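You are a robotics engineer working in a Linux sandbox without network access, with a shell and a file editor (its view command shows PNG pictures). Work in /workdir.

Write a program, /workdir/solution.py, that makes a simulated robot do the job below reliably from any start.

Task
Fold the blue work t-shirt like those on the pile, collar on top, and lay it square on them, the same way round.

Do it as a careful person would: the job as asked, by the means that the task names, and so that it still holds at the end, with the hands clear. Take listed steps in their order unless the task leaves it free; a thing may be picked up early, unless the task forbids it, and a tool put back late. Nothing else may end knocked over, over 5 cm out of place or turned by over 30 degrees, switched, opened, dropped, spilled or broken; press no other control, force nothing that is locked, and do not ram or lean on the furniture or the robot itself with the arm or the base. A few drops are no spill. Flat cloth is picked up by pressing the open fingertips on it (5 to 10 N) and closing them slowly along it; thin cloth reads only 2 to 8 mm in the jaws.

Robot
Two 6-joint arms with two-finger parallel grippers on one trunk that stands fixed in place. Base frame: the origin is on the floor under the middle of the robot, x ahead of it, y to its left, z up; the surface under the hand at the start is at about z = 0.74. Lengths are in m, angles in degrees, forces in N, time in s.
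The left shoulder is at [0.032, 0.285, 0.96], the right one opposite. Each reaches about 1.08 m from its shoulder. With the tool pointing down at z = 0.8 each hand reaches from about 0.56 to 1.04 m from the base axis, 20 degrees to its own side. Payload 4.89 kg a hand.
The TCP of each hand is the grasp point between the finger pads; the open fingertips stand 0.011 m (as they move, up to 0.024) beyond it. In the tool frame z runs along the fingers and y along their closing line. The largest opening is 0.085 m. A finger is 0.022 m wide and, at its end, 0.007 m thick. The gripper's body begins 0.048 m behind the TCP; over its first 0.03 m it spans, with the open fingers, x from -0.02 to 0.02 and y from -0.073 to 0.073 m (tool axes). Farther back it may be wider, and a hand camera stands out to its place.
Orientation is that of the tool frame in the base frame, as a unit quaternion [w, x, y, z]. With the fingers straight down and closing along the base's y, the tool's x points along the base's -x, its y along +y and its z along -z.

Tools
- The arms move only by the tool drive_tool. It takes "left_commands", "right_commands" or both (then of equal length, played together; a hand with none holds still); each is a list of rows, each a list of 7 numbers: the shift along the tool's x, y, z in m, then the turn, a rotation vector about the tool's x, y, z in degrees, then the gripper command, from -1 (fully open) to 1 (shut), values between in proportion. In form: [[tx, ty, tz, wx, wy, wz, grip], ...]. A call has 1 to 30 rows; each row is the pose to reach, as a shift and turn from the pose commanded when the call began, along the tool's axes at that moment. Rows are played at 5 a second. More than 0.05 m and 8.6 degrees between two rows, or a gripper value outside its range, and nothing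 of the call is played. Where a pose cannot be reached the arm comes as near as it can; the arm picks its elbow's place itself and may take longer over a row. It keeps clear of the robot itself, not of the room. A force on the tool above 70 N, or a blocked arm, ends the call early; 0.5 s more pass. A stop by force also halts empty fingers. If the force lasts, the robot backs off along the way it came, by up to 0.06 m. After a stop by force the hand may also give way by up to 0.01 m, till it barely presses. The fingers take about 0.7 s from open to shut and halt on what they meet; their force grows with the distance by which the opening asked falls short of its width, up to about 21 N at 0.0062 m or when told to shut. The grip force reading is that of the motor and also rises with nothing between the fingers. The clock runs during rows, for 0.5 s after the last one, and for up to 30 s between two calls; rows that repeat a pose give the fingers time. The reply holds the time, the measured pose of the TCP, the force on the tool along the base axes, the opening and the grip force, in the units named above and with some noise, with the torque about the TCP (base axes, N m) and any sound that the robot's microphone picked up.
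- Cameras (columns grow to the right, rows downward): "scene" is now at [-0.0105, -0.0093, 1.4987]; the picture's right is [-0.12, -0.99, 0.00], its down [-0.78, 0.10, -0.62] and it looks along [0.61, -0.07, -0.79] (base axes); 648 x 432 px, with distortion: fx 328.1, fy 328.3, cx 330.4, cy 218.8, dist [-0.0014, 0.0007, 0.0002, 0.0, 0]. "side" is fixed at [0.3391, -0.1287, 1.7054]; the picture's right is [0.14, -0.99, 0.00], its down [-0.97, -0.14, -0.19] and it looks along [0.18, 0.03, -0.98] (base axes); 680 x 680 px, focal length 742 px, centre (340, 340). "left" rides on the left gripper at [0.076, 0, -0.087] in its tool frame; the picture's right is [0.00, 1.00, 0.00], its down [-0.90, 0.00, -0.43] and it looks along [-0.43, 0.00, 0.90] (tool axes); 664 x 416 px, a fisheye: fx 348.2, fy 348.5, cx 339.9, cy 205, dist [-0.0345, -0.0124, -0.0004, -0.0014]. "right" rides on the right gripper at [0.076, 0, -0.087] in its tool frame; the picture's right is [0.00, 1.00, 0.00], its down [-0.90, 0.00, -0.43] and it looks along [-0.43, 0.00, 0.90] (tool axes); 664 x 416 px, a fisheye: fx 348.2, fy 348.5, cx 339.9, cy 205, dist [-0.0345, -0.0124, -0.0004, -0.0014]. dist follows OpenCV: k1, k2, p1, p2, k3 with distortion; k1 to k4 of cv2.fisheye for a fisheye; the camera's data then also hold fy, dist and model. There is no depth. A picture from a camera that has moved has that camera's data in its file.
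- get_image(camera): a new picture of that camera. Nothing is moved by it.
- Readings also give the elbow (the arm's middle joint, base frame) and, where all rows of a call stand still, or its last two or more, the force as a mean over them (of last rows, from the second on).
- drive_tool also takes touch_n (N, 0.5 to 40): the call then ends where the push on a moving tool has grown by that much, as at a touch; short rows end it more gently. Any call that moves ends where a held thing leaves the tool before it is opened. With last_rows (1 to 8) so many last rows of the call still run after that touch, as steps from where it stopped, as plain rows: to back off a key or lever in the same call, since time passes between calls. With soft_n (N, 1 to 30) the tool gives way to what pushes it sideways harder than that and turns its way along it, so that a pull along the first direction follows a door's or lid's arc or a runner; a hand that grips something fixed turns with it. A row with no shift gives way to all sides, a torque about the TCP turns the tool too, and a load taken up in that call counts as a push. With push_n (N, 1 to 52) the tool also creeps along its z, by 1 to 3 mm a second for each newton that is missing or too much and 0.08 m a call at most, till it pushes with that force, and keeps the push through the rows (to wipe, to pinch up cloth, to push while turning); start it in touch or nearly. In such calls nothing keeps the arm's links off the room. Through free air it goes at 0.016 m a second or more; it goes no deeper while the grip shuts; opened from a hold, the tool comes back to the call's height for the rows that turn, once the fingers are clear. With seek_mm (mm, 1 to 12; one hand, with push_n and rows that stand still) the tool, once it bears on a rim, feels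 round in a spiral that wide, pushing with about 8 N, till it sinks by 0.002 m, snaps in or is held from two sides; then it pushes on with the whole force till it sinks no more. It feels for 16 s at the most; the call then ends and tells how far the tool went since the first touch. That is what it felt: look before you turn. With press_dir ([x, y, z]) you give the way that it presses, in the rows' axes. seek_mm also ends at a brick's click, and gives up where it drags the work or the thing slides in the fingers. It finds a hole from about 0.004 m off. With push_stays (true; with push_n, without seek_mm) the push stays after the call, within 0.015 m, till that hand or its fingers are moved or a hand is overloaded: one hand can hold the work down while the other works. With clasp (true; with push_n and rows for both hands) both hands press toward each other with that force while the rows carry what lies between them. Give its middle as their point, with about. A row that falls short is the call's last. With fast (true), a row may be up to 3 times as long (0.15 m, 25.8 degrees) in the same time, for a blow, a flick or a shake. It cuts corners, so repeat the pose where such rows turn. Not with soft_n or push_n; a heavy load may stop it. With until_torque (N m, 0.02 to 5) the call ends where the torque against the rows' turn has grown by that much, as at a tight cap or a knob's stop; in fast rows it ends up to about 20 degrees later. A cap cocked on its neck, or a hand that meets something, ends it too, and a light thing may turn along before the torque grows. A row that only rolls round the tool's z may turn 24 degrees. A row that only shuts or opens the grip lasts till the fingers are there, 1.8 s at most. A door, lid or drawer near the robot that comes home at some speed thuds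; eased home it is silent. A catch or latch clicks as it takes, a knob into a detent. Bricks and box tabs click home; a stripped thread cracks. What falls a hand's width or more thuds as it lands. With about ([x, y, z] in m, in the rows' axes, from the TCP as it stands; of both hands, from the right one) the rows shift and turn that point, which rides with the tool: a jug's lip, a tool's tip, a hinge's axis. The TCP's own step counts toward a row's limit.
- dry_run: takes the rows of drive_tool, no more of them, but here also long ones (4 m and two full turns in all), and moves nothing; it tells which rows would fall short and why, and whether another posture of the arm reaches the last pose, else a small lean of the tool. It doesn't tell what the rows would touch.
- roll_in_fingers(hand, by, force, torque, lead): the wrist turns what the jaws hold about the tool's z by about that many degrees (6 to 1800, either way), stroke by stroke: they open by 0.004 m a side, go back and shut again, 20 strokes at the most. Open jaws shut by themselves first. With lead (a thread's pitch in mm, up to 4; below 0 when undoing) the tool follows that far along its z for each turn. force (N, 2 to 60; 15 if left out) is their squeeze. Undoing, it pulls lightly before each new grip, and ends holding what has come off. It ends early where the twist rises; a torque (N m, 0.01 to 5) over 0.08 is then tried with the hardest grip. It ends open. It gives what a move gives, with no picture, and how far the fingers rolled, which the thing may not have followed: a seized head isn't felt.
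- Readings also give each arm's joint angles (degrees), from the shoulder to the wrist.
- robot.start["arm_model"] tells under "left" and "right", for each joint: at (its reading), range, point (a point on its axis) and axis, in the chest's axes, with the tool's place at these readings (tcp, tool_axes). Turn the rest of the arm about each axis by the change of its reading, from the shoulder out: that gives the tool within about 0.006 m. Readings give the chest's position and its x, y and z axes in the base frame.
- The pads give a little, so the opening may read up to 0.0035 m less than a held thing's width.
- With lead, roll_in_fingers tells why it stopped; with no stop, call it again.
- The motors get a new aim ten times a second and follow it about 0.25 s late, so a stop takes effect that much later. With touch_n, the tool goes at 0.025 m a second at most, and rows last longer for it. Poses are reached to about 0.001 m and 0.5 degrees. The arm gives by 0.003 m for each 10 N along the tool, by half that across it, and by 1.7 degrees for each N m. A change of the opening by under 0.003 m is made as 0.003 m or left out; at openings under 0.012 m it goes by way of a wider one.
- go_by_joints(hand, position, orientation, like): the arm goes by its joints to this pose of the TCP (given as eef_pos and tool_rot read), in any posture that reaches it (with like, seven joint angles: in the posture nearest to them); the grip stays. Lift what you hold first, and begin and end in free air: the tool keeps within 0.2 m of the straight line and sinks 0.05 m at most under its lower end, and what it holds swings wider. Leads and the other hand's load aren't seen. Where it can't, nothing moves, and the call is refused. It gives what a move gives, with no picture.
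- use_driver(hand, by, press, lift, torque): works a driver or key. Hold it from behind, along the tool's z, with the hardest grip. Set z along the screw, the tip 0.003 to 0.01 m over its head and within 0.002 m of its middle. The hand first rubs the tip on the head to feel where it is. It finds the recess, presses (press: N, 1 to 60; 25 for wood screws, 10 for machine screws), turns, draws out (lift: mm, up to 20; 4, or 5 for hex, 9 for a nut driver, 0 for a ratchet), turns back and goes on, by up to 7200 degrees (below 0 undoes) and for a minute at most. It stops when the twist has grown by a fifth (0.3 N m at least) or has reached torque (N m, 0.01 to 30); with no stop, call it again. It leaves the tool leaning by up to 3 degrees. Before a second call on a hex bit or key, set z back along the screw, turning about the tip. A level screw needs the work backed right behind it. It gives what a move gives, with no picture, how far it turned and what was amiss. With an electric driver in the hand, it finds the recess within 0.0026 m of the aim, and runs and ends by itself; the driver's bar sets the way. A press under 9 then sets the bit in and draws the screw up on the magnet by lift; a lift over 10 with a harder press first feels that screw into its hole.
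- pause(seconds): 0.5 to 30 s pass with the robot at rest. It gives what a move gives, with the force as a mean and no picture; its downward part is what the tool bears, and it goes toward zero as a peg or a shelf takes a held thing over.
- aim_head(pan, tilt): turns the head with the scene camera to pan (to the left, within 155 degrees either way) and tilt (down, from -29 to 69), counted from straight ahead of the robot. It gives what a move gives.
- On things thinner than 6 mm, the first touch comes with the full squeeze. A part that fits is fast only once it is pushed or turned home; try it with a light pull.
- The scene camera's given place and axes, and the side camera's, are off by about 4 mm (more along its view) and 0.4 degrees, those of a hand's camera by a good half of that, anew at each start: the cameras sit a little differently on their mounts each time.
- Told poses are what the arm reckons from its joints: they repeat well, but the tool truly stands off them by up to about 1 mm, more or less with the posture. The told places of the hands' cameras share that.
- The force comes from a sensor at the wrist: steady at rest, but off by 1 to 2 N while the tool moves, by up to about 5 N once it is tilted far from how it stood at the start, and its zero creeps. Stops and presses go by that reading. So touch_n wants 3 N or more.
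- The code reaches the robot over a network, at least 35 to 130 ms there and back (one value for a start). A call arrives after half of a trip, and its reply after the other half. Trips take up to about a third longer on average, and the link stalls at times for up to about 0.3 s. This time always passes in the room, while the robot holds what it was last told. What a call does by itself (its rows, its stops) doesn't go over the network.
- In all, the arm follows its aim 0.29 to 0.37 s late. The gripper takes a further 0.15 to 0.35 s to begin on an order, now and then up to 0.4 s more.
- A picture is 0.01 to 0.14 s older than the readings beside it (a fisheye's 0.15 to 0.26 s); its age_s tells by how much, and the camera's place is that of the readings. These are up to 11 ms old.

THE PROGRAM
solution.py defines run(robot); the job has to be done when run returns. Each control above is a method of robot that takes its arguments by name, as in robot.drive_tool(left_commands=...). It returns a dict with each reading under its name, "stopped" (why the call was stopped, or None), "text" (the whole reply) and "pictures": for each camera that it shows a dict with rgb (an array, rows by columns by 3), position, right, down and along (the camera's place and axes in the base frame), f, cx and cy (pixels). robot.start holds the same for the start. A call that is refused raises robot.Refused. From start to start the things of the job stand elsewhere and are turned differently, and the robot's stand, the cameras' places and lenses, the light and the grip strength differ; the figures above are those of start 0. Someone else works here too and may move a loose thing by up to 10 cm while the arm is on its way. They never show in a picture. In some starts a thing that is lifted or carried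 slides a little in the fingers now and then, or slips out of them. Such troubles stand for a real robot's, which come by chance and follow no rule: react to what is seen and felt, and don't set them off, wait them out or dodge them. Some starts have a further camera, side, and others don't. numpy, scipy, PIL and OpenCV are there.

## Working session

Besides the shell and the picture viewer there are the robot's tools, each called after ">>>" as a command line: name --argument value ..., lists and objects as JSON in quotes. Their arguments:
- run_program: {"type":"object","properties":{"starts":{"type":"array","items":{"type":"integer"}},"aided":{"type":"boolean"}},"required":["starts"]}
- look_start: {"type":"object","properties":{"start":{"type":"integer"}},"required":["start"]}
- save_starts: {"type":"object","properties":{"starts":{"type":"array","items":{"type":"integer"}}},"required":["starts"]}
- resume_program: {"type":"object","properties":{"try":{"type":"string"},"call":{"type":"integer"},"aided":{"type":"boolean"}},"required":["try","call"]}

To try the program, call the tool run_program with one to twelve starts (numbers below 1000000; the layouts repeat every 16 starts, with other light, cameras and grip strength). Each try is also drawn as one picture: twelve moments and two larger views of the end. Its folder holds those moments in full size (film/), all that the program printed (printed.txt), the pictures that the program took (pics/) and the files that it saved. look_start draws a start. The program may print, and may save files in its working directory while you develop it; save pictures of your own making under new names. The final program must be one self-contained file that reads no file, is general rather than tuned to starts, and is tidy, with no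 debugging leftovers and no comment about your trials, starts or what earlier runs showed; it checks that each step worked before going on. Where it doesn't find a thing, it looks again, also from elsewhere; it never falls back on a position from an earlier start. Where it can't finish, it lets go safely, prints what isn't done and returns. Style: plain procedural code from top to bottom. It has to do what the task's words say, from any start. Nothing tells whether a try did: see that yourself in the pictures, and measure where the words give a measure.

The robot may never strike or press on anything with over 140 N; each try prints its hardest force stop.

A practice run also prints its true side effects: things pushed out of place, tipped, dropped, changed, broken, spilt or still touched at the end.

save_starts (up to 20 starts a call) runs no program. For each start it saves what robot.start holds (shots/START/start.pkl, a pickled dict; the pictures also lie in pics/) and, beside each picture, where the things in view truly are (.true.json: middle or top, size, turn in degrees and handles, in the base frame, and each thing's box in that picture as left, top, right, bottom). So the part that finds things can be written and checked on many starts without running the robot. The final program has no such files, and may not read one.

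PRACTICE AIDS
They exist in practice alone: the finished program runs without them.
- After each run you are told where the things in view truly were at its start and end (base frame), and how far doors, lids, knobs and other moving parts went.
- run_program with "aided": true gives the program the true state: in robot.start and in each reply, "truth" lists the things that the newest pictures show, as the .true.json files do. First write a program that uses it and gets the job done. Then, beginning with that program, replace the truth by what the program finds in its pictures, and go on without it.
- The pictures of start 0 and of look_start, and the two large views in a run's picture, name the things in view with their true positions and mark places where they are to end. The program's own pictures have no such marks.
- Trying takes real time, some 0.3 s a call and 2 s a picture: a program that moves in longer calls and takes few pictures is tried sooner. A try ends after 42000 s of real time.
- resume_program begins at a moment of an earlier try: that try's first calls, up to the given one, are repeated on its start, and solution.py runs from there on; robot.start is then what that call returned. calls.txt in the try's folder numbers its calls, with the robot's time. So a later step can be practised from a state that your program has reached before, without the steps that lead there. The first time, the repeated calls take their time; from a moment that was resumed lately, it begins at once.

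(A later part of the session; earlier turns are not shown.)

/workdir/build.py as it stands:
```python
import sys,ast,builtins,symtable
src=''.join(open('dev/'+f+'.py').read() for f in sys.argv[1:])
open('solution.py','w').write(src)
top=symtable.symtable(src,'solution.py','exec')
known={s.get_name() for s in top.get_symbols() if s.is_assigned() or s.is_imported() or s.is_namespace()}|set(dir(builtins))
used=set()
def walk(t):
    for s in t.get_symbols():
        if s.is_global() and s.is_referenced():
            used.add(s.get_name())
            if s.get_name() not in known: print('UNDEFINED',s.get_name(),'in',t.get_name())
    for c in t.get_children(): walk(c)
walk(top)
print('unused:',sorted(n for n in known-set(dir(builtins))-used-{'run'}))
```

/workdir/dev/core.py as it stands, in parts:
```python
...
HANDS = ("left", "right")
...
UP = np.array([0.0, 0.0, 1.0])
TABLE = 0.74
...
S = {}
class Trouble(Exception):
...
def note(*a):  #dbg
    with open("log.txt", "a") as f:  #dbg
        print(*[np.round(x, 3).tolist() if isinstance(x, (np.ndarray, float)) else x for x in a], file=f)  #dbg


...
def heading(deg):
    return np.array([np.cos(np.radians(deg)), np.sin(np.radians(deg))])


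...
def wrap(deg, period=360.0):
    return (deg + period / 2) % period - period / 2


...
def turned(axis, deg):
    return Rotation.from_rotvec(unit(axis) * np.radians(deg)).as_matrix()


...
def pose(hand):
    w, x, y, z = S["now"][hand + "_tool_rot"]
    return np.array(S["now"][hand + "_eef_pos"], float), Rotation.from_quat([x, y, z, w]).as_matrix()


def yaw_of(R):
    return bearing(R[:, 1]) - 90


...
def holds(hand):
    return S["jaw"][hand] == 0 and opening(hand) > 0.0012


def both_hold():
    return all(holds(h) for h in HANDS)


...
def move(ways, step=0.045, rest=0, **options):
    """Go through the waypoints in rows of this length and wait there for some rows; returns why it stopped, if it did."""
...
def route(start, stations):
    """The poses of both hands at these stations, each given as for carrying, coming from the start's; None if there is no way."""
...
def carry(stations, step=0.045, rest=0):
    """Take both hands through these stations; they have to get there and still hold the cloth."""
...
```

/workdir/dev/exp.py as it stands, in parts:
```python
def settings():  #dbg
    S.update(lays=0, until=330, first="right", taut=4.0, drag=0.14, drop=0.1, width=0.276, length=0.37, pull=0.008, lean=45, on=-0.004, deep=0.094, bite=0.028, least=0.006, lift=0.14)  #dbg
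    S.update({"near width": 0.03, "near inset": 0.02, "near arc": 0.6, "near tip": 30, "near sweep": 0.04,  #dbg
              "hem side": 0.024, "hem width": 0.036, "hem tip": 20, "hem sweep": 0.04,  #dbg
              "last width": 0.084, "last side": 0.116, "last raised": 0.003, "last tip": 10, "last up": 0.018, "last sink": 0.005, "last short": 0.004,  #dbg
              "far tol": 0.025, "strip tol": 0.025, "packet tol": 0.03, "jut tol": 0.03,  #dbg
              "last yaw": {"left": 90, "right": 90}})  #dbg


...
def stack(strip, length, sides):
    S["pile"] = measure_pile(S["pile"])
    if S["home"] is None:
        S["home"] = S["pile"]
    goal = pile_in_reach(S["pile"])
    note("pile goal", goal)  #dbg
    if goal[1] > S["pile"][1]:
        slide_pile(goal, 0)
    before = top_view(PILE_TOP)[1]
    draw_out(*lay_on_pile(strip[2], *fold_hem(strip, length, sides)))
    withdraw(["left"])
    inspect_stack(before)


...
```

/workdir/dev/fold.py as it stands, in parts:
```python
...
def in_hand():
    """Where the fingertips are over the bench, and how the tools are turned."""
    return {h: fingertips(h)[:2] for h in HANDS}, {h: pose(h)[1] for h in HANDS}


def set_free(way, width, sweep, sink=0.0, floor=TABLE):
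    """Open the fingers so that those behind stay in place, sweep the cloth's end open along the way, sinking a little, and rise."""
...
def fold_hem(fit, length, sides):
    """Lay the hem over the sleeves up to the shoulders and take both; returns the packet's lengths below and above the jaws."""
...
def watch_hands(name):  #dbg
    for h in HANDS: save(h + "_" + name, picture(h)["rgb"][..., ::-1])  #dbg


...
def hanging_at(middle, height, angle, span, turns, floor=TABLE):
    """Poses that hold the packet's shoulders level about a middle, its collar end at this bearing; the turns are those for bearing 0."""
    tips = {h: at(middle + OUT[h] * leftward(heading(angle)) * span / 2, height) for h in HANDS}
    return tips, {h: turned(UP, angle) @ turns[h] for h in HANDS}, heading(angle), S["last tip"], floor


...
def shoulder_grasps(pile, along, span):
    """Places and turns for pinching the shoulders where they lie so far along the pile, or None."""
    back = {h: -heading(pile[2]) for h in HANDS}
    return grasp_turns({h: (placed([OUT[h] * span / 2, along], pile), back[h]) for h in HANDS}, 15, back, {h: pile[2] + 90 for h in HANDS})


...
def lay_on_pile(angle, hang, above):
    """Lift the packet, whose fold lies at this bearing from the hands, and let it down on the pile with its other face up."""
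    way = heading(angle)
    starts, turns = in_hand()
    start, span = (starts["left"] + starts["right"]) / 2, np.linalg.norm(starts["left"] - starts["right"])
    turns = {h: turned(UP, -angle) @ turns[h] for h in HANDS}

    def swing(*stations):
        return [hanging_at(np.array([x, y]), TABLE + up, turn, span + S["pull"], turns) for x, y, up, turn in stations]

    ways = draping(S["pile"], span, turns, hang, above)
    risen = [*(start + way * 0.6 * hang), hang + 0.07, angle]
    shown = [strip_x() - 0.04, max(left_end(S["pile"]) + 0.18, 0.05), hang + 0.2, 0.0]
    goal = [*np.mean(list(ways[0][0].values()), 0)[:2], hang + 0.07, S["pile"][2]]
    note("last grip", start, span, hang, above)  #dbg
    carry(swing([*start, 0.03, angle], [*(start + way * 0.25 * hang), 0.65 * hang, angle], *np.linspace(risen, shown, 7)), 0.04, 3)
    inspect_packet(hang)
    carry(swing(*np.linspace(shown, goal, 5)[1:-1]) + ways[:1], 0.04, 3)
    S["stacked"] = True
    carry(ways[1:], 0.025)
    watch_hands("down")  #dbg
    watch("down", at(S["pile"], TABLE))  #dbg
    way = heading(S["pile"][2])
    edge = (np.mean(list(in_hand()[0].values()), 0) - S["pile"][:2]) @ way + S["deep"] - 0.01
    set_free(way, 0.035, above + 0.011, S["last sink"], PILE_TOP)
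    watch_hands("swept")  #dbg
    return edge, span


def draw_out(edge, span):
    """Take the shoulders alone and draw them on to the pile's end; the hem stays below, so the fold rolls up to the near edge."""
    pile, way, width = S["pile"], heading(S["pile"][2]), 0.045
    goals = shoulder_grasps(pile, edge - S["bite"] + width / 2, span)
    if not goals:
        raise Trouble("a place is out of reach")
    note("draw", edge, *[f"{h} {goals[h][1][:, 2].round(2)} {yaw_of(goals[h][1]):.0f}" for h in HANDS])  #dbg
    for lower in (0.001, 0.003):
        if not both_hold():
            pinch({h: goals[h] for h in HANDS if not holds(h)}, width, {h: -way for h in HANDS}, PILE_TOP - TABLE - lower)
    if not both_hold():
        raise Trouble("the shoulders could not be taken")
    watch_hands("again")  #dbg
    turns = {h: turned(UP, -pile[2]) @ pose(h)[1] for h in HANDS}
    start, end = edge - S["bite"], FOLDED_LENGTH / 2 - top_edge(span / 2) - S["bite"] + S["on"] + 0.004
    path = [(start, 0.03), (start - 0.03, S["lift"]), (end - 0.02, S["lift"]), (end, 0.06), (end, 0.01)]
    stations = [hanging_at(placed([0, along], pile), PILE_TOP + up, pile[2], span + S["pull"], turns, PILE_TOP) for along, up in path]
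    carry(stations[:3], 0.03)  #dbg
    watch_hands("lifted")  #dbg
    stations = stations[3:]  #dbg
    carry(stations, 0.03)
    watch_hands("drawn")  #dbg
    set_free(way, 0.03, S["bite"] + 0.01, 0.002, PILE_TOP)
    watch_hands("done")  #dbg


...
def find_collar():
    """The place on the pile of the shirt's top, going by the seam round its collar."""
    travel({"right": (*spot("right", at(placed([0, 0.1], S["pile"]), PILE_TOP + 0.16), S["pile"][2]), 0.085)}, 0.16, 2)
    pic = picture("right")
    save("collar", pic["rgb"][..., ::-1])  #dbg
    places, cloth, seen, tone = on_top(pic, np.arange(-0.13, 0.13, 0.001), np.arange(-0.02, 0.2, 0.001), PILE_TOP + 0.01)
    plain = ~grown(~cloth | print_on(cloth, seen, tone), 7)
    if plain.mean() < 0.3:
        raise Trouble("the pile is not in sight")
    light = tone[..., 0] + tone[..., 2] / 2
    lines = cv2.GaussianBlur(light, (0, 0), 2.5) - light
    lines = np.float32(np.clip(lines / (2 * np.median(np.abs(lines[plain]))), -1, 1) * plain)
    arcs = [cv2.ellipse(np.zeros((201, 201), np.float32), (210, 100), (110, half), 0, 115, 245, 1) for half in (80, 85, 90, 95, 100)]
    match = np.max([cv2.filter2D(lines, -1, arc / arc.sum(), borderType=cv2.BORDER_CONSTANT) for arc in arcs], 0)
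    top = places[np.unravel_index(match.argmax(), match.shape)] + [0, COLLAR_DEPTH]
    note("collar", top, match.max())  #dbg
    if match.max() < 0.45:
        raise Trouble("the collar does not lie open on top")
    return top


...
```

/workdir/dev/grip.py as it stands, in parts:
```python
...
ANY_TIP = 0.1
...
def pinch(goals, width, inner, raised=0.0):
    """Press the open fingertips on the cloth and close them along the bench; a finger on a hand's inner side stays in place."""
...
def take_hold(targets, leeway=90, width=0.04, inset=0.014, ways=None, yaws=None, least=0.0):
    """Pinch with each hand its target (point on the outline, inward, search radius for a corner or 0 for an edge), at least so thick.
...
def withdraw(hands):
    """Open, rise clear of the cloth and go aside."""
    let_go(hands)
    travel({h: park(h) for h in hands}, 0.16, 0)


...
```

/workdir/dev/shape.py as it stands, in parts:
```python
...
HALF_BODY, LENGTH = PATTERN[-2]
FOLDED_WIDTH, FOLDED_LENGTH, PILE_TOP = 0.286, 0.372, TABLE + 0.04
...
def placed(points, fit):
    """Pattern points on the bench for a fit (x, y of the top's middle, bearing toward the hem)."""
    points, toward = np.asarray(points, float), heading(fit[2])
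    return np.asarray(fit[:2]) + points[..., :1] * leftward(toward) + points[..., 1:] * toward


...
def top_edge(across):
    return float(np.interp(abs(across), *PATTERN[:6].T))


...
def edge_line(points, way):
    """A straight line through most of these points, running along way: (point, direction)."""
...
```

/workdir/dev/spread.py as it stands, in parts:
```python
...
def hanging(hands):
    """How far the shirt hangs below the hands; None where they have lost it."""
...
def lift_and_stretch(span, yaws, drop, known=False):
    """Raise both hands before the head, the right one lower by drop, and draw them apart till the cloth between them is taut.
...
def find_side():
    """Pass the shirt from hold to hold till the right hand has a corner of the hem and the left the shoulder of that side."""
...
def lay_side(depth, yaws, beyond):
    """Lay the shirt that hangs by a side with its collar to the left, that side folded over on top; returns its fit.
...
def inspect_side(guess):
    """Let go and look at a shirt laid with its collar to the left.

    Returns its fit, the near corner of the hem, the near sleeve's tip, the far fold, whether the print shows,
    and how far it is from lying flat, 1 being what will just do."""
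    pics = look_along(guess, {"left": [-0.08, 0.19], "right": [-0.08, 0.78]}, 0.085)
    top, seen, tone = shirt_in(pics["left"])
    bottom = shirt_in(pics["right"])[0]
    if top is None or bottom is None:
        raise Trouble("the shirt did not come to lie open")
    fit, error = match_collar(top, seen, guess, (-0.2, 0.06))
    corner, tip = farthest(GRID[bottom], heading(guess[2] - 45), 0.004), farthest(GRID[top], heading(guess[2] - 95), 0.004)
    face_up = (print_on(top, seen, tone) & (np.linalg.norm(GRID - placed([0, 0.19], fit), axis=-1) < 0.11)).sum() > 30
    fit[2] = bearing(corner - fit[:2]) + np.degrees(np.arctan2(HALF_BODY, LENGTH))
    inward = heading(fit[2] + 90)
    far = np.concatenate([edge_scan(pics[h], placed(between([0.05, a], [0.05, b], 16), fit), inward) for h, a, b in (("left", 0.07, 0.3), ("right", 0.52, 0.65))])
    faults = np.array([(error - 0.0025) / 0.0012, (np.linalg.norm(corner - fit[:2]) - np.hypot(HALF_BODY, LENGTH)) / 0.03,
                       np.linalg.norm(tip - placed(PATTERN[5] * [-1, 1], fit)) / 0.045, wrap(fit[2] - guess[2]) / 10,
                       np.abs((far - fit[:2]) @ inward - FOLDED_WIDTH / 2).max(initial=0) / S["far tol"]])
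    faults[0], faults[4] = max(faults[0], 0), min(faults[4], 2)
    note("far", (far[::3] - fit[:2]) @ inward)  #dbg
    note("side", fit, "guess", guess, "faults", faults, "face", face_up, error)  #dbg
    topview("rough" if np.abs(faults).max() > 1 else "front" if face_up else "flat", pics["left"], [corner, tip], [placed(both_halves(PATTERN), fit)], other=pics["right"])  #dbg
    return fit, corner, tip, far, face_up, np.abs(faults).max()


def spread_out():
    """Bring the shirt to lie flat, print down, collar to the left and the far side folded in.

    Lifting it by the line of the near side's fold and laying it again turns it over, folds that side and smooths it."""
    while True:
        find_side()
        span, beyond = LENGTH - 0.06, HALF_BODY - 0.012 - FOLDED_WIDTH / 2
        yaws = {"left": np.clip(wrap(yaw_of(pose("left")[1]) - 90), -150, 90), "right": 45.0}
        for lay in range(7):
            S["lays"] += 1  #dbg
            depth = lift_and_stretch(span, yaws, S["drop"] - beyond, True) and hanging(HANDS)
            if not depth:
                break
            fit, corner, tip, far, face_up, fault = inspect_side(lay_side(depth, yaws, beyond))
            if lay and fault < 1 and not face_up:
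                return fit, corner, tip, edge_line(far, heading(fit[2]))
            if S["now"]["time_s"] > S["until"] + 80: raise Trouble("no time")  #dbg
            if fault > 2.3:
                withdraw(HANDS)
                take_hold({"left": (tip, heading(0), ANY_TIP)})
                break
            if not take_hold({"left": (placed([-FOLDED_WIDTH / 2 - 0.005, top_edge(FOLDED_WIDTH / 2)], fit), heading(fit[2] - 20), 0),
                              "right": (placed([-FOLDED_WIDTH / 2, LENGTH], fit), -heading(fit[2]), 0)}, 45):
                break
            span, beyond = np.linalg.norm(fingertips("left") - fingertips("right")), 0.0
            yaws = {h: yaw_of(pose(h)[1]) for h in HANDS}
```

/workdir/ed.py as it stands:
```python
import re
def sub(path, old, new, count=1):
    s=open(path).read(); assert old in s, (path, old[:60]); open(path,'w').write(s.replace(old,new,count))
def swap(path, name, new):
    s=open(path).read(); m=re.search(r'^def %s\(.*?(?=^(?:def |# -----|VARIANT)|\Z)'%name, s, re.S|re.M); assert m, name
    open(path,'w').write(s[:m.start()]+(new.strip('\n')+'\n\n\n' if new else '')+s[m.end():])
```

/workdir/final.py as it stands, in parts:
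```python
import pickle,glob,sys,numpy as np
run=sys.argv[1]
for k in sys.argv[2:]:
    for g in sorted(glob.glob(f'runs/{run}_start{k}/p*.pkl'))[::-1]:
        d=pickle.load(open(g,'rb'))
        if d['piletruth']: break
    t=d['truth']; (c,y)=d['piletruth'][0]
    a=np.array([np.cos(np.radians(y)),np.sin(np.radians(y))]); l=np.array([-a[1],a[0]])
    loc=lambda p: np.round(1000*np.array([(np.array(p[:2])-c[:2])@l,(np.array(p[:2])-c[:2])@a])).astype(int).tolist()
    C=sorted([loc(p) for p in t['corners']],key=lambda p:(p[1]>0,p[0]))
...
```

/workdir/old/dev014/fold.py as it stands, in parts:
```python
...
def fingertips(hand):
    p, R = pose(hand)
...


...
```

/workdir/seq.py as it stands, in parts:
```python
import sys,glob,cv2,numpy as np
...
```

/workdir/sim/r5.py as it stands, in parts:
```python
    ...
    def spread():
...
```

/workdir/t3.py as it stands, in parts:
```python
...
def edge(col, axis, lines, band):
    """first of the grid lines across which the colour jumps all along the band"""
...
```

```bash
cd /workdir && python3 seq.py 028_start5 3 14 15 9 16 17 18 && python3 - <<'E'
import cv2,numpy as np
a=cv2.imread('v/m0.png'); b=cv2.imread('runs/028_start5/d019_side_end.png'); b=(255*(b/255.)**0.6).astype('u1')[150:600,380:680]; b=cv2.resize(b,(500,750),interpolation=cv2.INTER_CUBIC)
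cv2.imwrite('v/m0.png',cv2.resize(np.hstack([a,b]),None,fx=0.82,fy=0.82,interpolation=cv2.INTER_AREA))
E
```

```text
(no output)
```

View /workdir/v/m0.png

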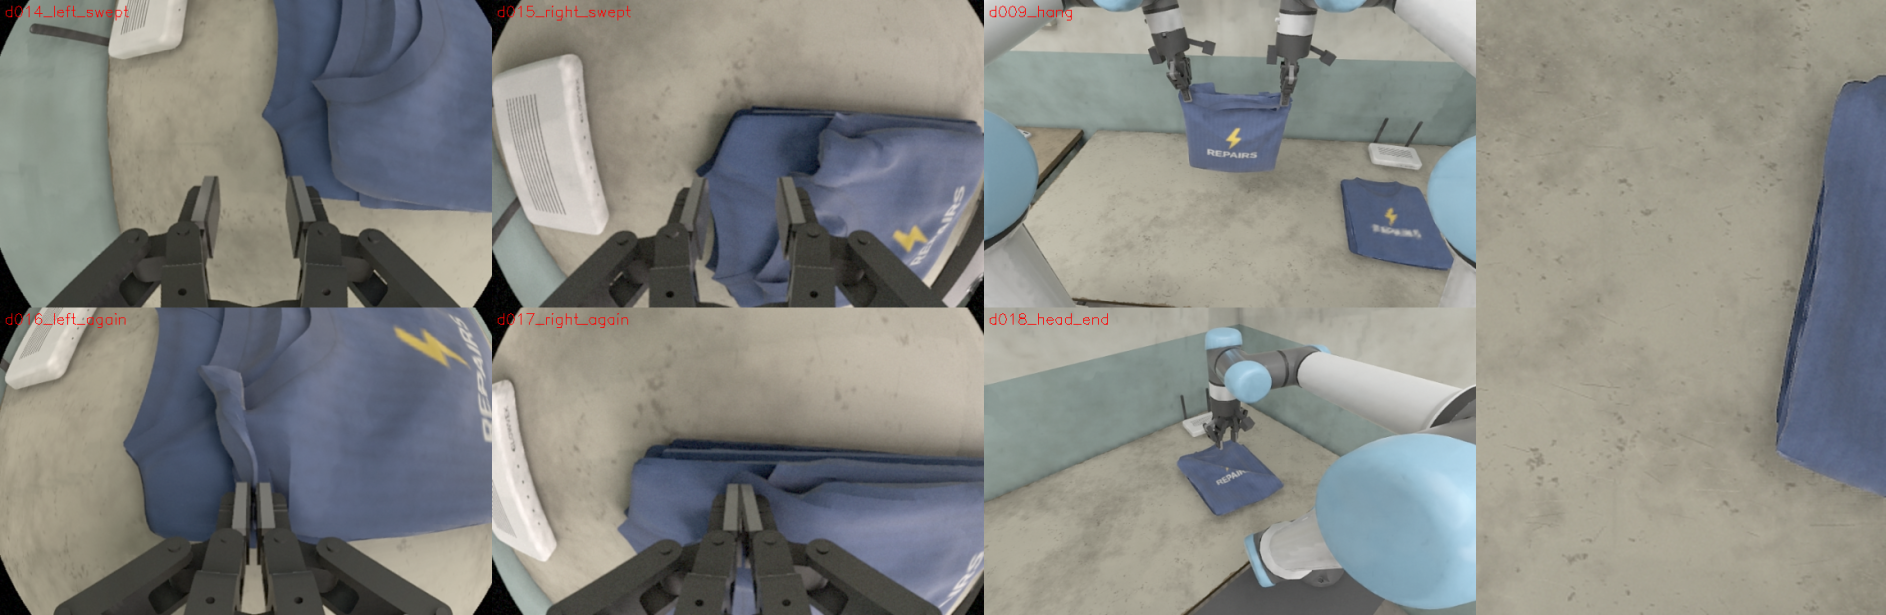

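```bash
cd /workdir && python3 - <<'E'
import cv2,numpy as np,glob
ims=[]
def crop(f,t):
    im=cv2.imread(f)[90:400,190:560]; im=(255*(im/255.)**0.55).astype('u1'); im=cv2.resize(im,(450,377),interpolation=cv2.INTER_CUBIC); cv2.putText(im,t,(5,20),0,0.6,(0,0,255),1); ims.append(im)
for n in (8,11,15,17): f=glob.glob(f'runs/028_start5/d{n:03d}*')[0]; crop(f,f[-20:])
for k in (33,36,38,40,42,44,46,47): crop(glob.glob(f'runs/026_start{k}/d*right_swept*')[0],str(k))
cv2.imwrite('v/m0.png',np.vstack([np.hstack(ims[i:i+4]) for i in range(0,12,4)]))
E
```

```text
(no output)
```

View /workdir/v/m0.png

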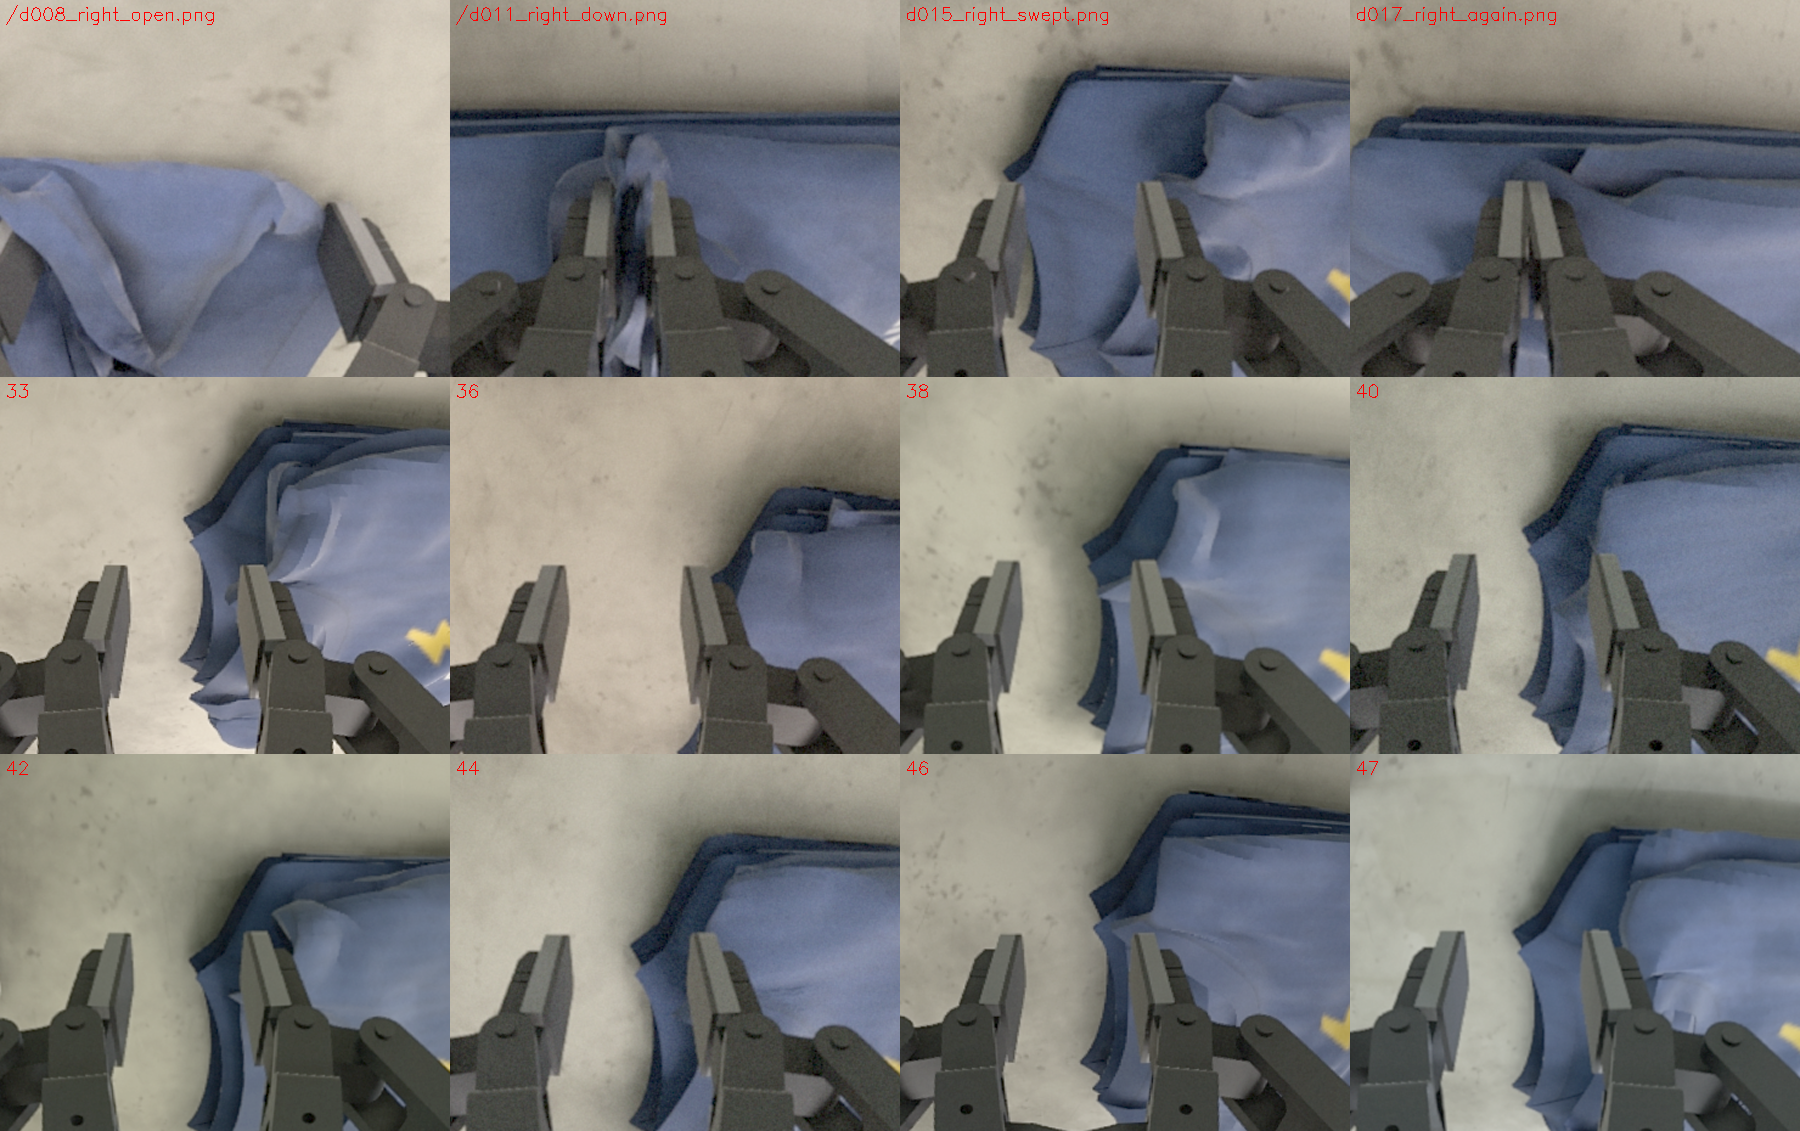

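```bash
cd /workdir && cat > /tmp/e.py <<'E'
from ed import sub, swap
sub('dev/spread.py','''    and how far it is from lying flat, 1 being what will just do."""''','''    and how far its outline and its far fold are from what they should be, 1 being what will just do."""''')
sub('dev/spread.py','''    faults[0], faults[4] = max(faults[0], 0), min(faults[4], 2)
''','''    faults[0] = max(faults[0], 0)
''')
sub('dev/spread.py','face_up, np.abs(faults).max()\n','face_up, np.abs(faults[:4]).max(), faults[4]\n')
swap('dev/spread.py','spread_out','''def spread_out():
    """Bring the shirt to lie flat, print down, collar to the left and the far side folded in.

    Lifting it by the near side and laying it again turns it over and smooths it. From where it lies flat
    with the print up, it is lifted by the line of that side's fold."""
    flap = HALF_BODY - 0.012 - FOLDED_WIDTH / 2
    while True:
        find_side()
        span, beyond = LENGTH - 0.06, flap
        yaws = {"left": np.clip(wrap(yaw_of(pose("left")[1]) - 90), -150, 90), "right": S["first yaw"]}
        for _ in range(6):
            depth = lift_and_stretch(span, yaws, S["drop"] - beyond, True) and hanging(HANDS)
            if not depth:
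                break
            fit, corner, tip, far, face_up, fault, uneven = inspect_side(lay_side(depth, yaws, beyond))
            if not face_up and not beyond and max(fault, uneven) < 1:
                return fit, corner, tip, edge_line(far, heading(fit[2]))
            if S["now"]["time_s"] > S["until"] + 60: raise Trouble("no time")  #dbg
            if fault > 2.3:
                withdraw(HANDS)
                take_hold({"left": (tip, heading(0), ANY_TIP)})
                break
            beyond = 0.0 if face_up and fault < 1 else flap
            hem = (corner, heading(fit[2] + 135), 0.04) if beyond else (placed([-FOLDED_WIDTH / 2, LENGTH], fit), -heading(fit[2]), 0)
            if not take_hold({"left": (placed([-FOLDED_WIDTH / 2 - 0.005, top_edge(FOLDED_WIDTH / 2)], fit), heading(fit[2] - 20), 0), "right": hem}, 45):
                break
            span = np.linalg.norm(fingertips("left") - fingertips("right"))
            yaws = {h: yaw_of(pose(h)[1]) for h in HANDS}
''')
sub('dev/exp.py','"last yaw": {"left": 90, "right": 90}','"first yaw": -100.0, "draw span": 0.19')
sub('dev/exp.py','lift=0.14','lift=0.12')
sub('dev/exp.py','bite=0.028','bite=0.036')
sub('dev/exp.py','draw_out(*lay_on_pile(strip[2], *fold_hem(strip, length, sides)))','draw_out(lay_on_pile(strip[2], *fold_hem(strip, length, sides)))')
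sub('dev/fold.py','''    edge = (np.mean(list(in_hand()[0].values()), 0) - S["pile"][:2]) @ way + S["deep"] - 0.01
''','''    top = (np.mean(list(in_hand()[0].values()), 0) - S["pile"][:2]) @ way + above + 0.01
''')
sub('dev/fold.py','    return edge, span\n','    return top\n')
swap('dev/fold.py','draw_out','''def draw_out(top):
    """Take the shoulders alone and draw them on to the pile's end; the hem stays below, so the fold rolls up to the near edge."""
    pile, way, width, span = S["pile"], heading(S["pile"][2]), 0.05, S["draw span"]

    def station(along, up):
        return hanging_at(placed([0, along], pile), PILE_TOP + up, pile[2], span, {h: turned(UP, -pile[2]) @ goals[h][1] for h in HANDS}, PILE_TOP)

    for bite in S["bite"] + np.array([0, 0.005, 0.01]):
        start = top - top_edge(span / 2) - bite
        goals = shoulder_grasps(pile, start + width / 2, span)
        if not goals:
            raise Trouble("a place is out of reach")
        note("draw", top, *[f"{h} {goals[h][1][:, 2].round(2)} {yaw_of(goals[h][1]):.0f}" for h in HANDS])  #dbg
        pinch({h: goals[h] for h in HANDS if not holds(h)}, width, {h: -way for h in HANDS}, PILE_TOP - TABLE)
        watch_hands("again")  #dbg
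        ways = route({h: pose(h) for h in HANDS}, [station(start - 0.003, 0.04)])
        if ways and not move(ways, 0.02) and both_hold():
            break
    else:
        raise Trouble("the shoulders could not be taken")
    end = top - top_edge(span / 2) - S["bite"] + FOLDED_LENGTH / 2 - top + S["on"] + 0.004
    stations = [station(*place) for place in ((start - 0.02, S["lift"]), (end - 0.015, S["lift"]), (end, 0.06), (end, 0.01))]
    carry(stations[:2], 0.03)  #dbg
    watch_hands("lifted")  #dbg
    stations = stations[2:]  #dbg
    carry(stations, 0.03)
    watch_hands("drawn")  #dbg
    set_free(way, 0.03, S["bite"] + 0.01, 0.003, PILE_TOP)
    watch_hands("done")  #dbg
''')
E
PYTHONPATH=. python3 /tmp/e.py && python3 build.py core shape survey grip spread fold exp res; export OMP_NUM_THREADS=1 OPENBLAS_NUM_THREADS=1; cd sim; (python3 r5.py 5 > /tmp/a.txt 2>&1 &  python3 r5.py 0 > /tmp/b.txt 2>&1; wait); cat /tmp/a.txt /tmp/b.txt | cut -c1-400 | tail -70
```

```text
unused: ['TIME_LIMIT']
5 t=100 real=37 [] ['packet -0.138 0.144 hang 0.248 [0.176, 0.182, 0.18, 0.182, 0.184, 0.186, 0.', 'sweep 0.101 left [-0.11 -0.33 -0.94] [ 0.03 -0.5  -0.86] right [-0.09  0.01', 'sweep 0.046 left [ 0.08 -0.65 -0.75] [ 0.33 -0.67 -0.66] right [-0.17  0.01']
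0 t=100 real=39 [] ['packet -0.136 0.146 hang 0.251 [0.214, 0.21, 0.206, 0.202, 0.2, 0.198, 0.19', 'sweep 0.101 left [-0.08 -0.34 -0.94] [ 0.23 -0.5  -0.84] right [-0.09 -0.', 'sweep 0.046 left [ 0.01 -0.77 -0.64] [ 0.5  -0.63 -0.59] right [-0.17 -0.']
```

>>> resume_program --try "021_start5" --call 102 --aided true

```text
start 5: the program ran to its end; ended at 251 s after 65 calls; force stops 0; side effects: none; picture: runs/029_start5/film.png
truly, at the start (base frame, m): blue work t-shirt middle [0.486, 0.077, 0.781], its own corners (two of the hem, then the upper outer ends) [[0.345, 0.098, 0.742], [0.483, 0.095, 0.741], [0.414, -0.013, 0.743], [0.405, 0.144, 0.741]], the middle of its top edge [0.626, 0.091, 0.749], 13% lying open; folded blue work t-shirt middle [0.538, -0.479, 0.769], turned -95.0 degrees; folded blue work t-shirt middle [0.554, -0.482, 0.749], turned -98.0 degrees
truly, at the end (base frame, m): blue work t-shirt middle [0.56, -0.461, 0.792], its own corners (two of the hem, then the upper outer ends) [[0.67, -0.454, 0.781], [0.622, -0.546, 0.785], [0.586, -0.411, 0.788], [0.626, -0.522, 0.81]], the middle of its top edge [0.721, -0.525, 0.783], 29% lying open; folded blue work t-shirt middle [0.538, -0.479, 0.769], turned -95.0 degrees; folded blue work t-shirt middle [0.554, -0.482, 0.749], turned -98.0 degrees
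Trouble: the collar does not lie open on top
```

```bash
cd /workdir; ls runs/029_start5/d* | xargs -n1 basename | tr '\n' ' '; grep -v "pic \|truth right" runs/029_start5/log.txt | sed -n '/last grip/,$p' | cut -c1-200 | uniq -f 2; python3 final.py 029 5
```

```text
d001_strip.png d002_pile.png d003_left_look.png d004_right_look.png d005_left_look.png d006_right_look.png d007_left_open.png d008_right_open.png d009_hang.png d010_left_down.png d011_right_down.png d012_head_down.png d013_side_down.png d014_left_swept.png d015_right_swept.png d016_left_again.png d017_right_again.png d018_left_lifted.png d019_right_lifted.png d020_left_drawn.png d021_right_drawn.png d022_left_done.png d023_right_done.png d024_pile.png d025_collar.png d026_head_end.png d027_side_end.png last grip [0.633, 0.239] 0.231 0.25 0.091
t=207.1 n=27 real=115 | l [0.572 0.171 1.207] F[-0.3, -0.8, -0.8] w=0.0097 | r [ 0.577 -0.072  1.202] F[0.0, 1.2, -0.5] w=0.0076
   truth scene [[0.605, 0.122, 1.183], [0.597, -0.011, 1.194], [0.568, 0.116, 1.108], [0.57, -0.005, 1.132]] [0.549, 0.029, 1.18] 0.06 1.223
packet -0.13 0.146 hang 0.25 [0.262, 0.262, 0.264, 0.262, 0.262, 0.26, 0.26, 0.254, 0.25]
t=213.1 n=19 real=85 | l [ 0.317 -0.336  1.084] F[-0.5, -0.6, -0.3] w=0.0097 | r [ 0.294 -0.579  1.084] F[0.3, 1.0, -0.2] w=0.0076
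t=217.7 n=18 real=79 | l [ 0.57  -0.36   0.824] F[-2.8, 0.0, 3.7] w=0.0099 | r [ 0.554 -0.601  0.823] F[-1.8, 1.1, 2.1] w=0.0076
   truth left [[0.603, -0.411, 0.806], [0.583, -0.544, 0.807], [0.5, -0.412, 0.788], [0.515, -0.53, 0.79]] [0.537, -0.499, 0.808] 0.23 0.84
   truth scene [[0.604, -0.411, 0.806], [0.583, -0.544, 0.807], [0.5, -0.412, 0.788], [0.515, -0.53, 0.79]] [0.537, -0.499, 0.808] 0.23 0.84
sweep 0.102 left [ 0.06 -0.19 -0.98] [ 0.35 -0.38 -0.85] right [-0.09  0.01 -1.  ] [-0.09  0.01 -1.  ]
t=223.5 n=15 real=49 | l [ 0.684 -0.367  0.876] F[0.7, 0.8, -0.5] w=0.0352 | r [ 0.673 -0.613  0.873] F[0.2, -0.4, -1.1] w=0.0347
   truth left [[0.674, -0.455, 0.781], [0.621, -0.543, 0.785], [0.558, -0.406, 0.789], [0.553, -0.525, 0.797]] [0.645, -0.506, 0.808] 0.26 0.826
draw 0.123 left [-0.06 -0.64 -0.77] 85 right [ 0.  0. -1.] 85
t=226.0 n=8 real=25 | l [ 0.651 -0.383  0.81 ] F[-2.0, -1.1, 11.8] w=0.0508 | r [ 0.633 -0.584  0.807] F[-1.4, 1.0, 15.8] w=0.0508
t=229.0 n=5 real=65 | l [ 0.629 -0.376  0.812] F[2.6, 0.6, 21.8] w=0.0071 | r [ 0.611 -0.582  0.808] F[7.2, -0.5, 21.7] w=0.0032
   truth left [[0.67, -0.448, 0.781], [0.617, -0.546, 0.782], [0.556, -0.406, 0.788], [0.553, -0.523, 0.798]] [0.633, -0.511, 0.806] 0.25 0.828
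t=231.0 n=2 real=37 | l [ 0.624 -0.378  0.824] F[-1.1, 0.9, -0.2] w=0.0048 | r [ 0.606 -0.582  0.833] F[0.3, 0.3, -0.5] w=0.0032
t=233.4 n=7 real=35 | l [ 0.675 -0.379  0.914] F[-1.8, 0.6, -1.5] w=0.0048 | r [ 0.66  -0.587  0.924] F[-1.1, 0.8, 0.2] w=0.0032
   truth left [[0.667, -0.452, 0.781], [0.623, -0.547, 0.788], [0.585, -0.411, 0.788], [0.615, -0.518, 0.818]] [0.672, -0.512, 0.902] 0.25 0.933
t=235.3 n=5 real=28 | l [ 0.69  -0.381  0.81 ] F[-2.1, 0.1, 5.7] w=0.0048 | r [ 0.675 -0.588  0.816] F[-0.2, 0.0, 1.8] w=0.0032
   truth left [[0.666, -0.454, 0.781], [0.622, -0.545, 0.786], [0.585, -0.411, 0.788], [0.618, -0.52, 0.808]] [0.687, -0.514, 0.797] 0.26 0.834
sweep 0.046 left [-0.07 -0.77 -0.64] [ 0.43 -0.69 -0.58] right [-0.17  0.02 -0.98] [-0.17  0.02 -0.98]
t=239.1 n=14 real=48 | l [ 0.739 -0.388  0.864] F[0.3, 1.4, -1.3] w=0.0297 | r [ 0.736 -0.594  0.866] F[0.5, -0.4, -0.1] w=0.0299
   truth left [[0.67, -0.454, 0.781], [0.622, -0.546, 0.785], [0.586, -0.411, 0.788], [0.626, -0.522, 0.81]] [0.721, -0.525, 0.783] 0.29 0.833
t=242.8 n=14 real=2 | l [0.415 0.618 1.047] F[0.3, 0.3, 0.5] w=0.0449 | r [ 0.736 -0.593  0.866] F[0.0, 0.6, 0.1] w=0.0299
t=245.5 n=9 real=1 | l [0.415 0.618 1.048] F[-0.4, 0.6, 0.6] w=0.0449 | r [ 0.371 -0.465  1.139] F[0.4, 0.1, 0.6] w=0.0851
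stack [-0.132, -0.19] [0.18, 0.188] print 740 1056 [0.042, 0.04] [-0.002, -0.078]
t=247.9 n=8 real=1 | l [0.415 0.618 1.047] F[0.2, 0.3, 0.4] w=0.0449 | r [ 0.64 -0.49  0.94] F[0.8, -0.3, -0.6] w=0.0851
collar [-0.005, 0.261] 0.34237018
TROUBLE the collar does not lie open on top
t=250.6 n=5 real=1 | l [0.42  0.62  1.051] F[0.2, 0.5, 0.2] w=0.0449 | r [ 0.421 -0.4    1.051] F[0.8, -0.9, 0.5] w=0.0453
   truth scene [[0.67, -0.454, 0.781], [0.622, -0.546, 0.785], [0.586, -0.411, 0.788], [0.626, -0.522, 0.81]] [0.721, -0.525, 0.783] 0.29 0.833
5 corners [[-101, -151], [178, -100], [-134, 168], [100, 226]] neck [-30, 186] H [36, 129] [-59, 90] S [72, 42] [-35, 91] c [20, 20] top 0.054 0.29
```

```bash
cd /workdir && python3 seq.py 029_start5 3 7 8 9 10 11 12 14 15 16 17 18 19 22 23 24
```

```text
(no output)
```

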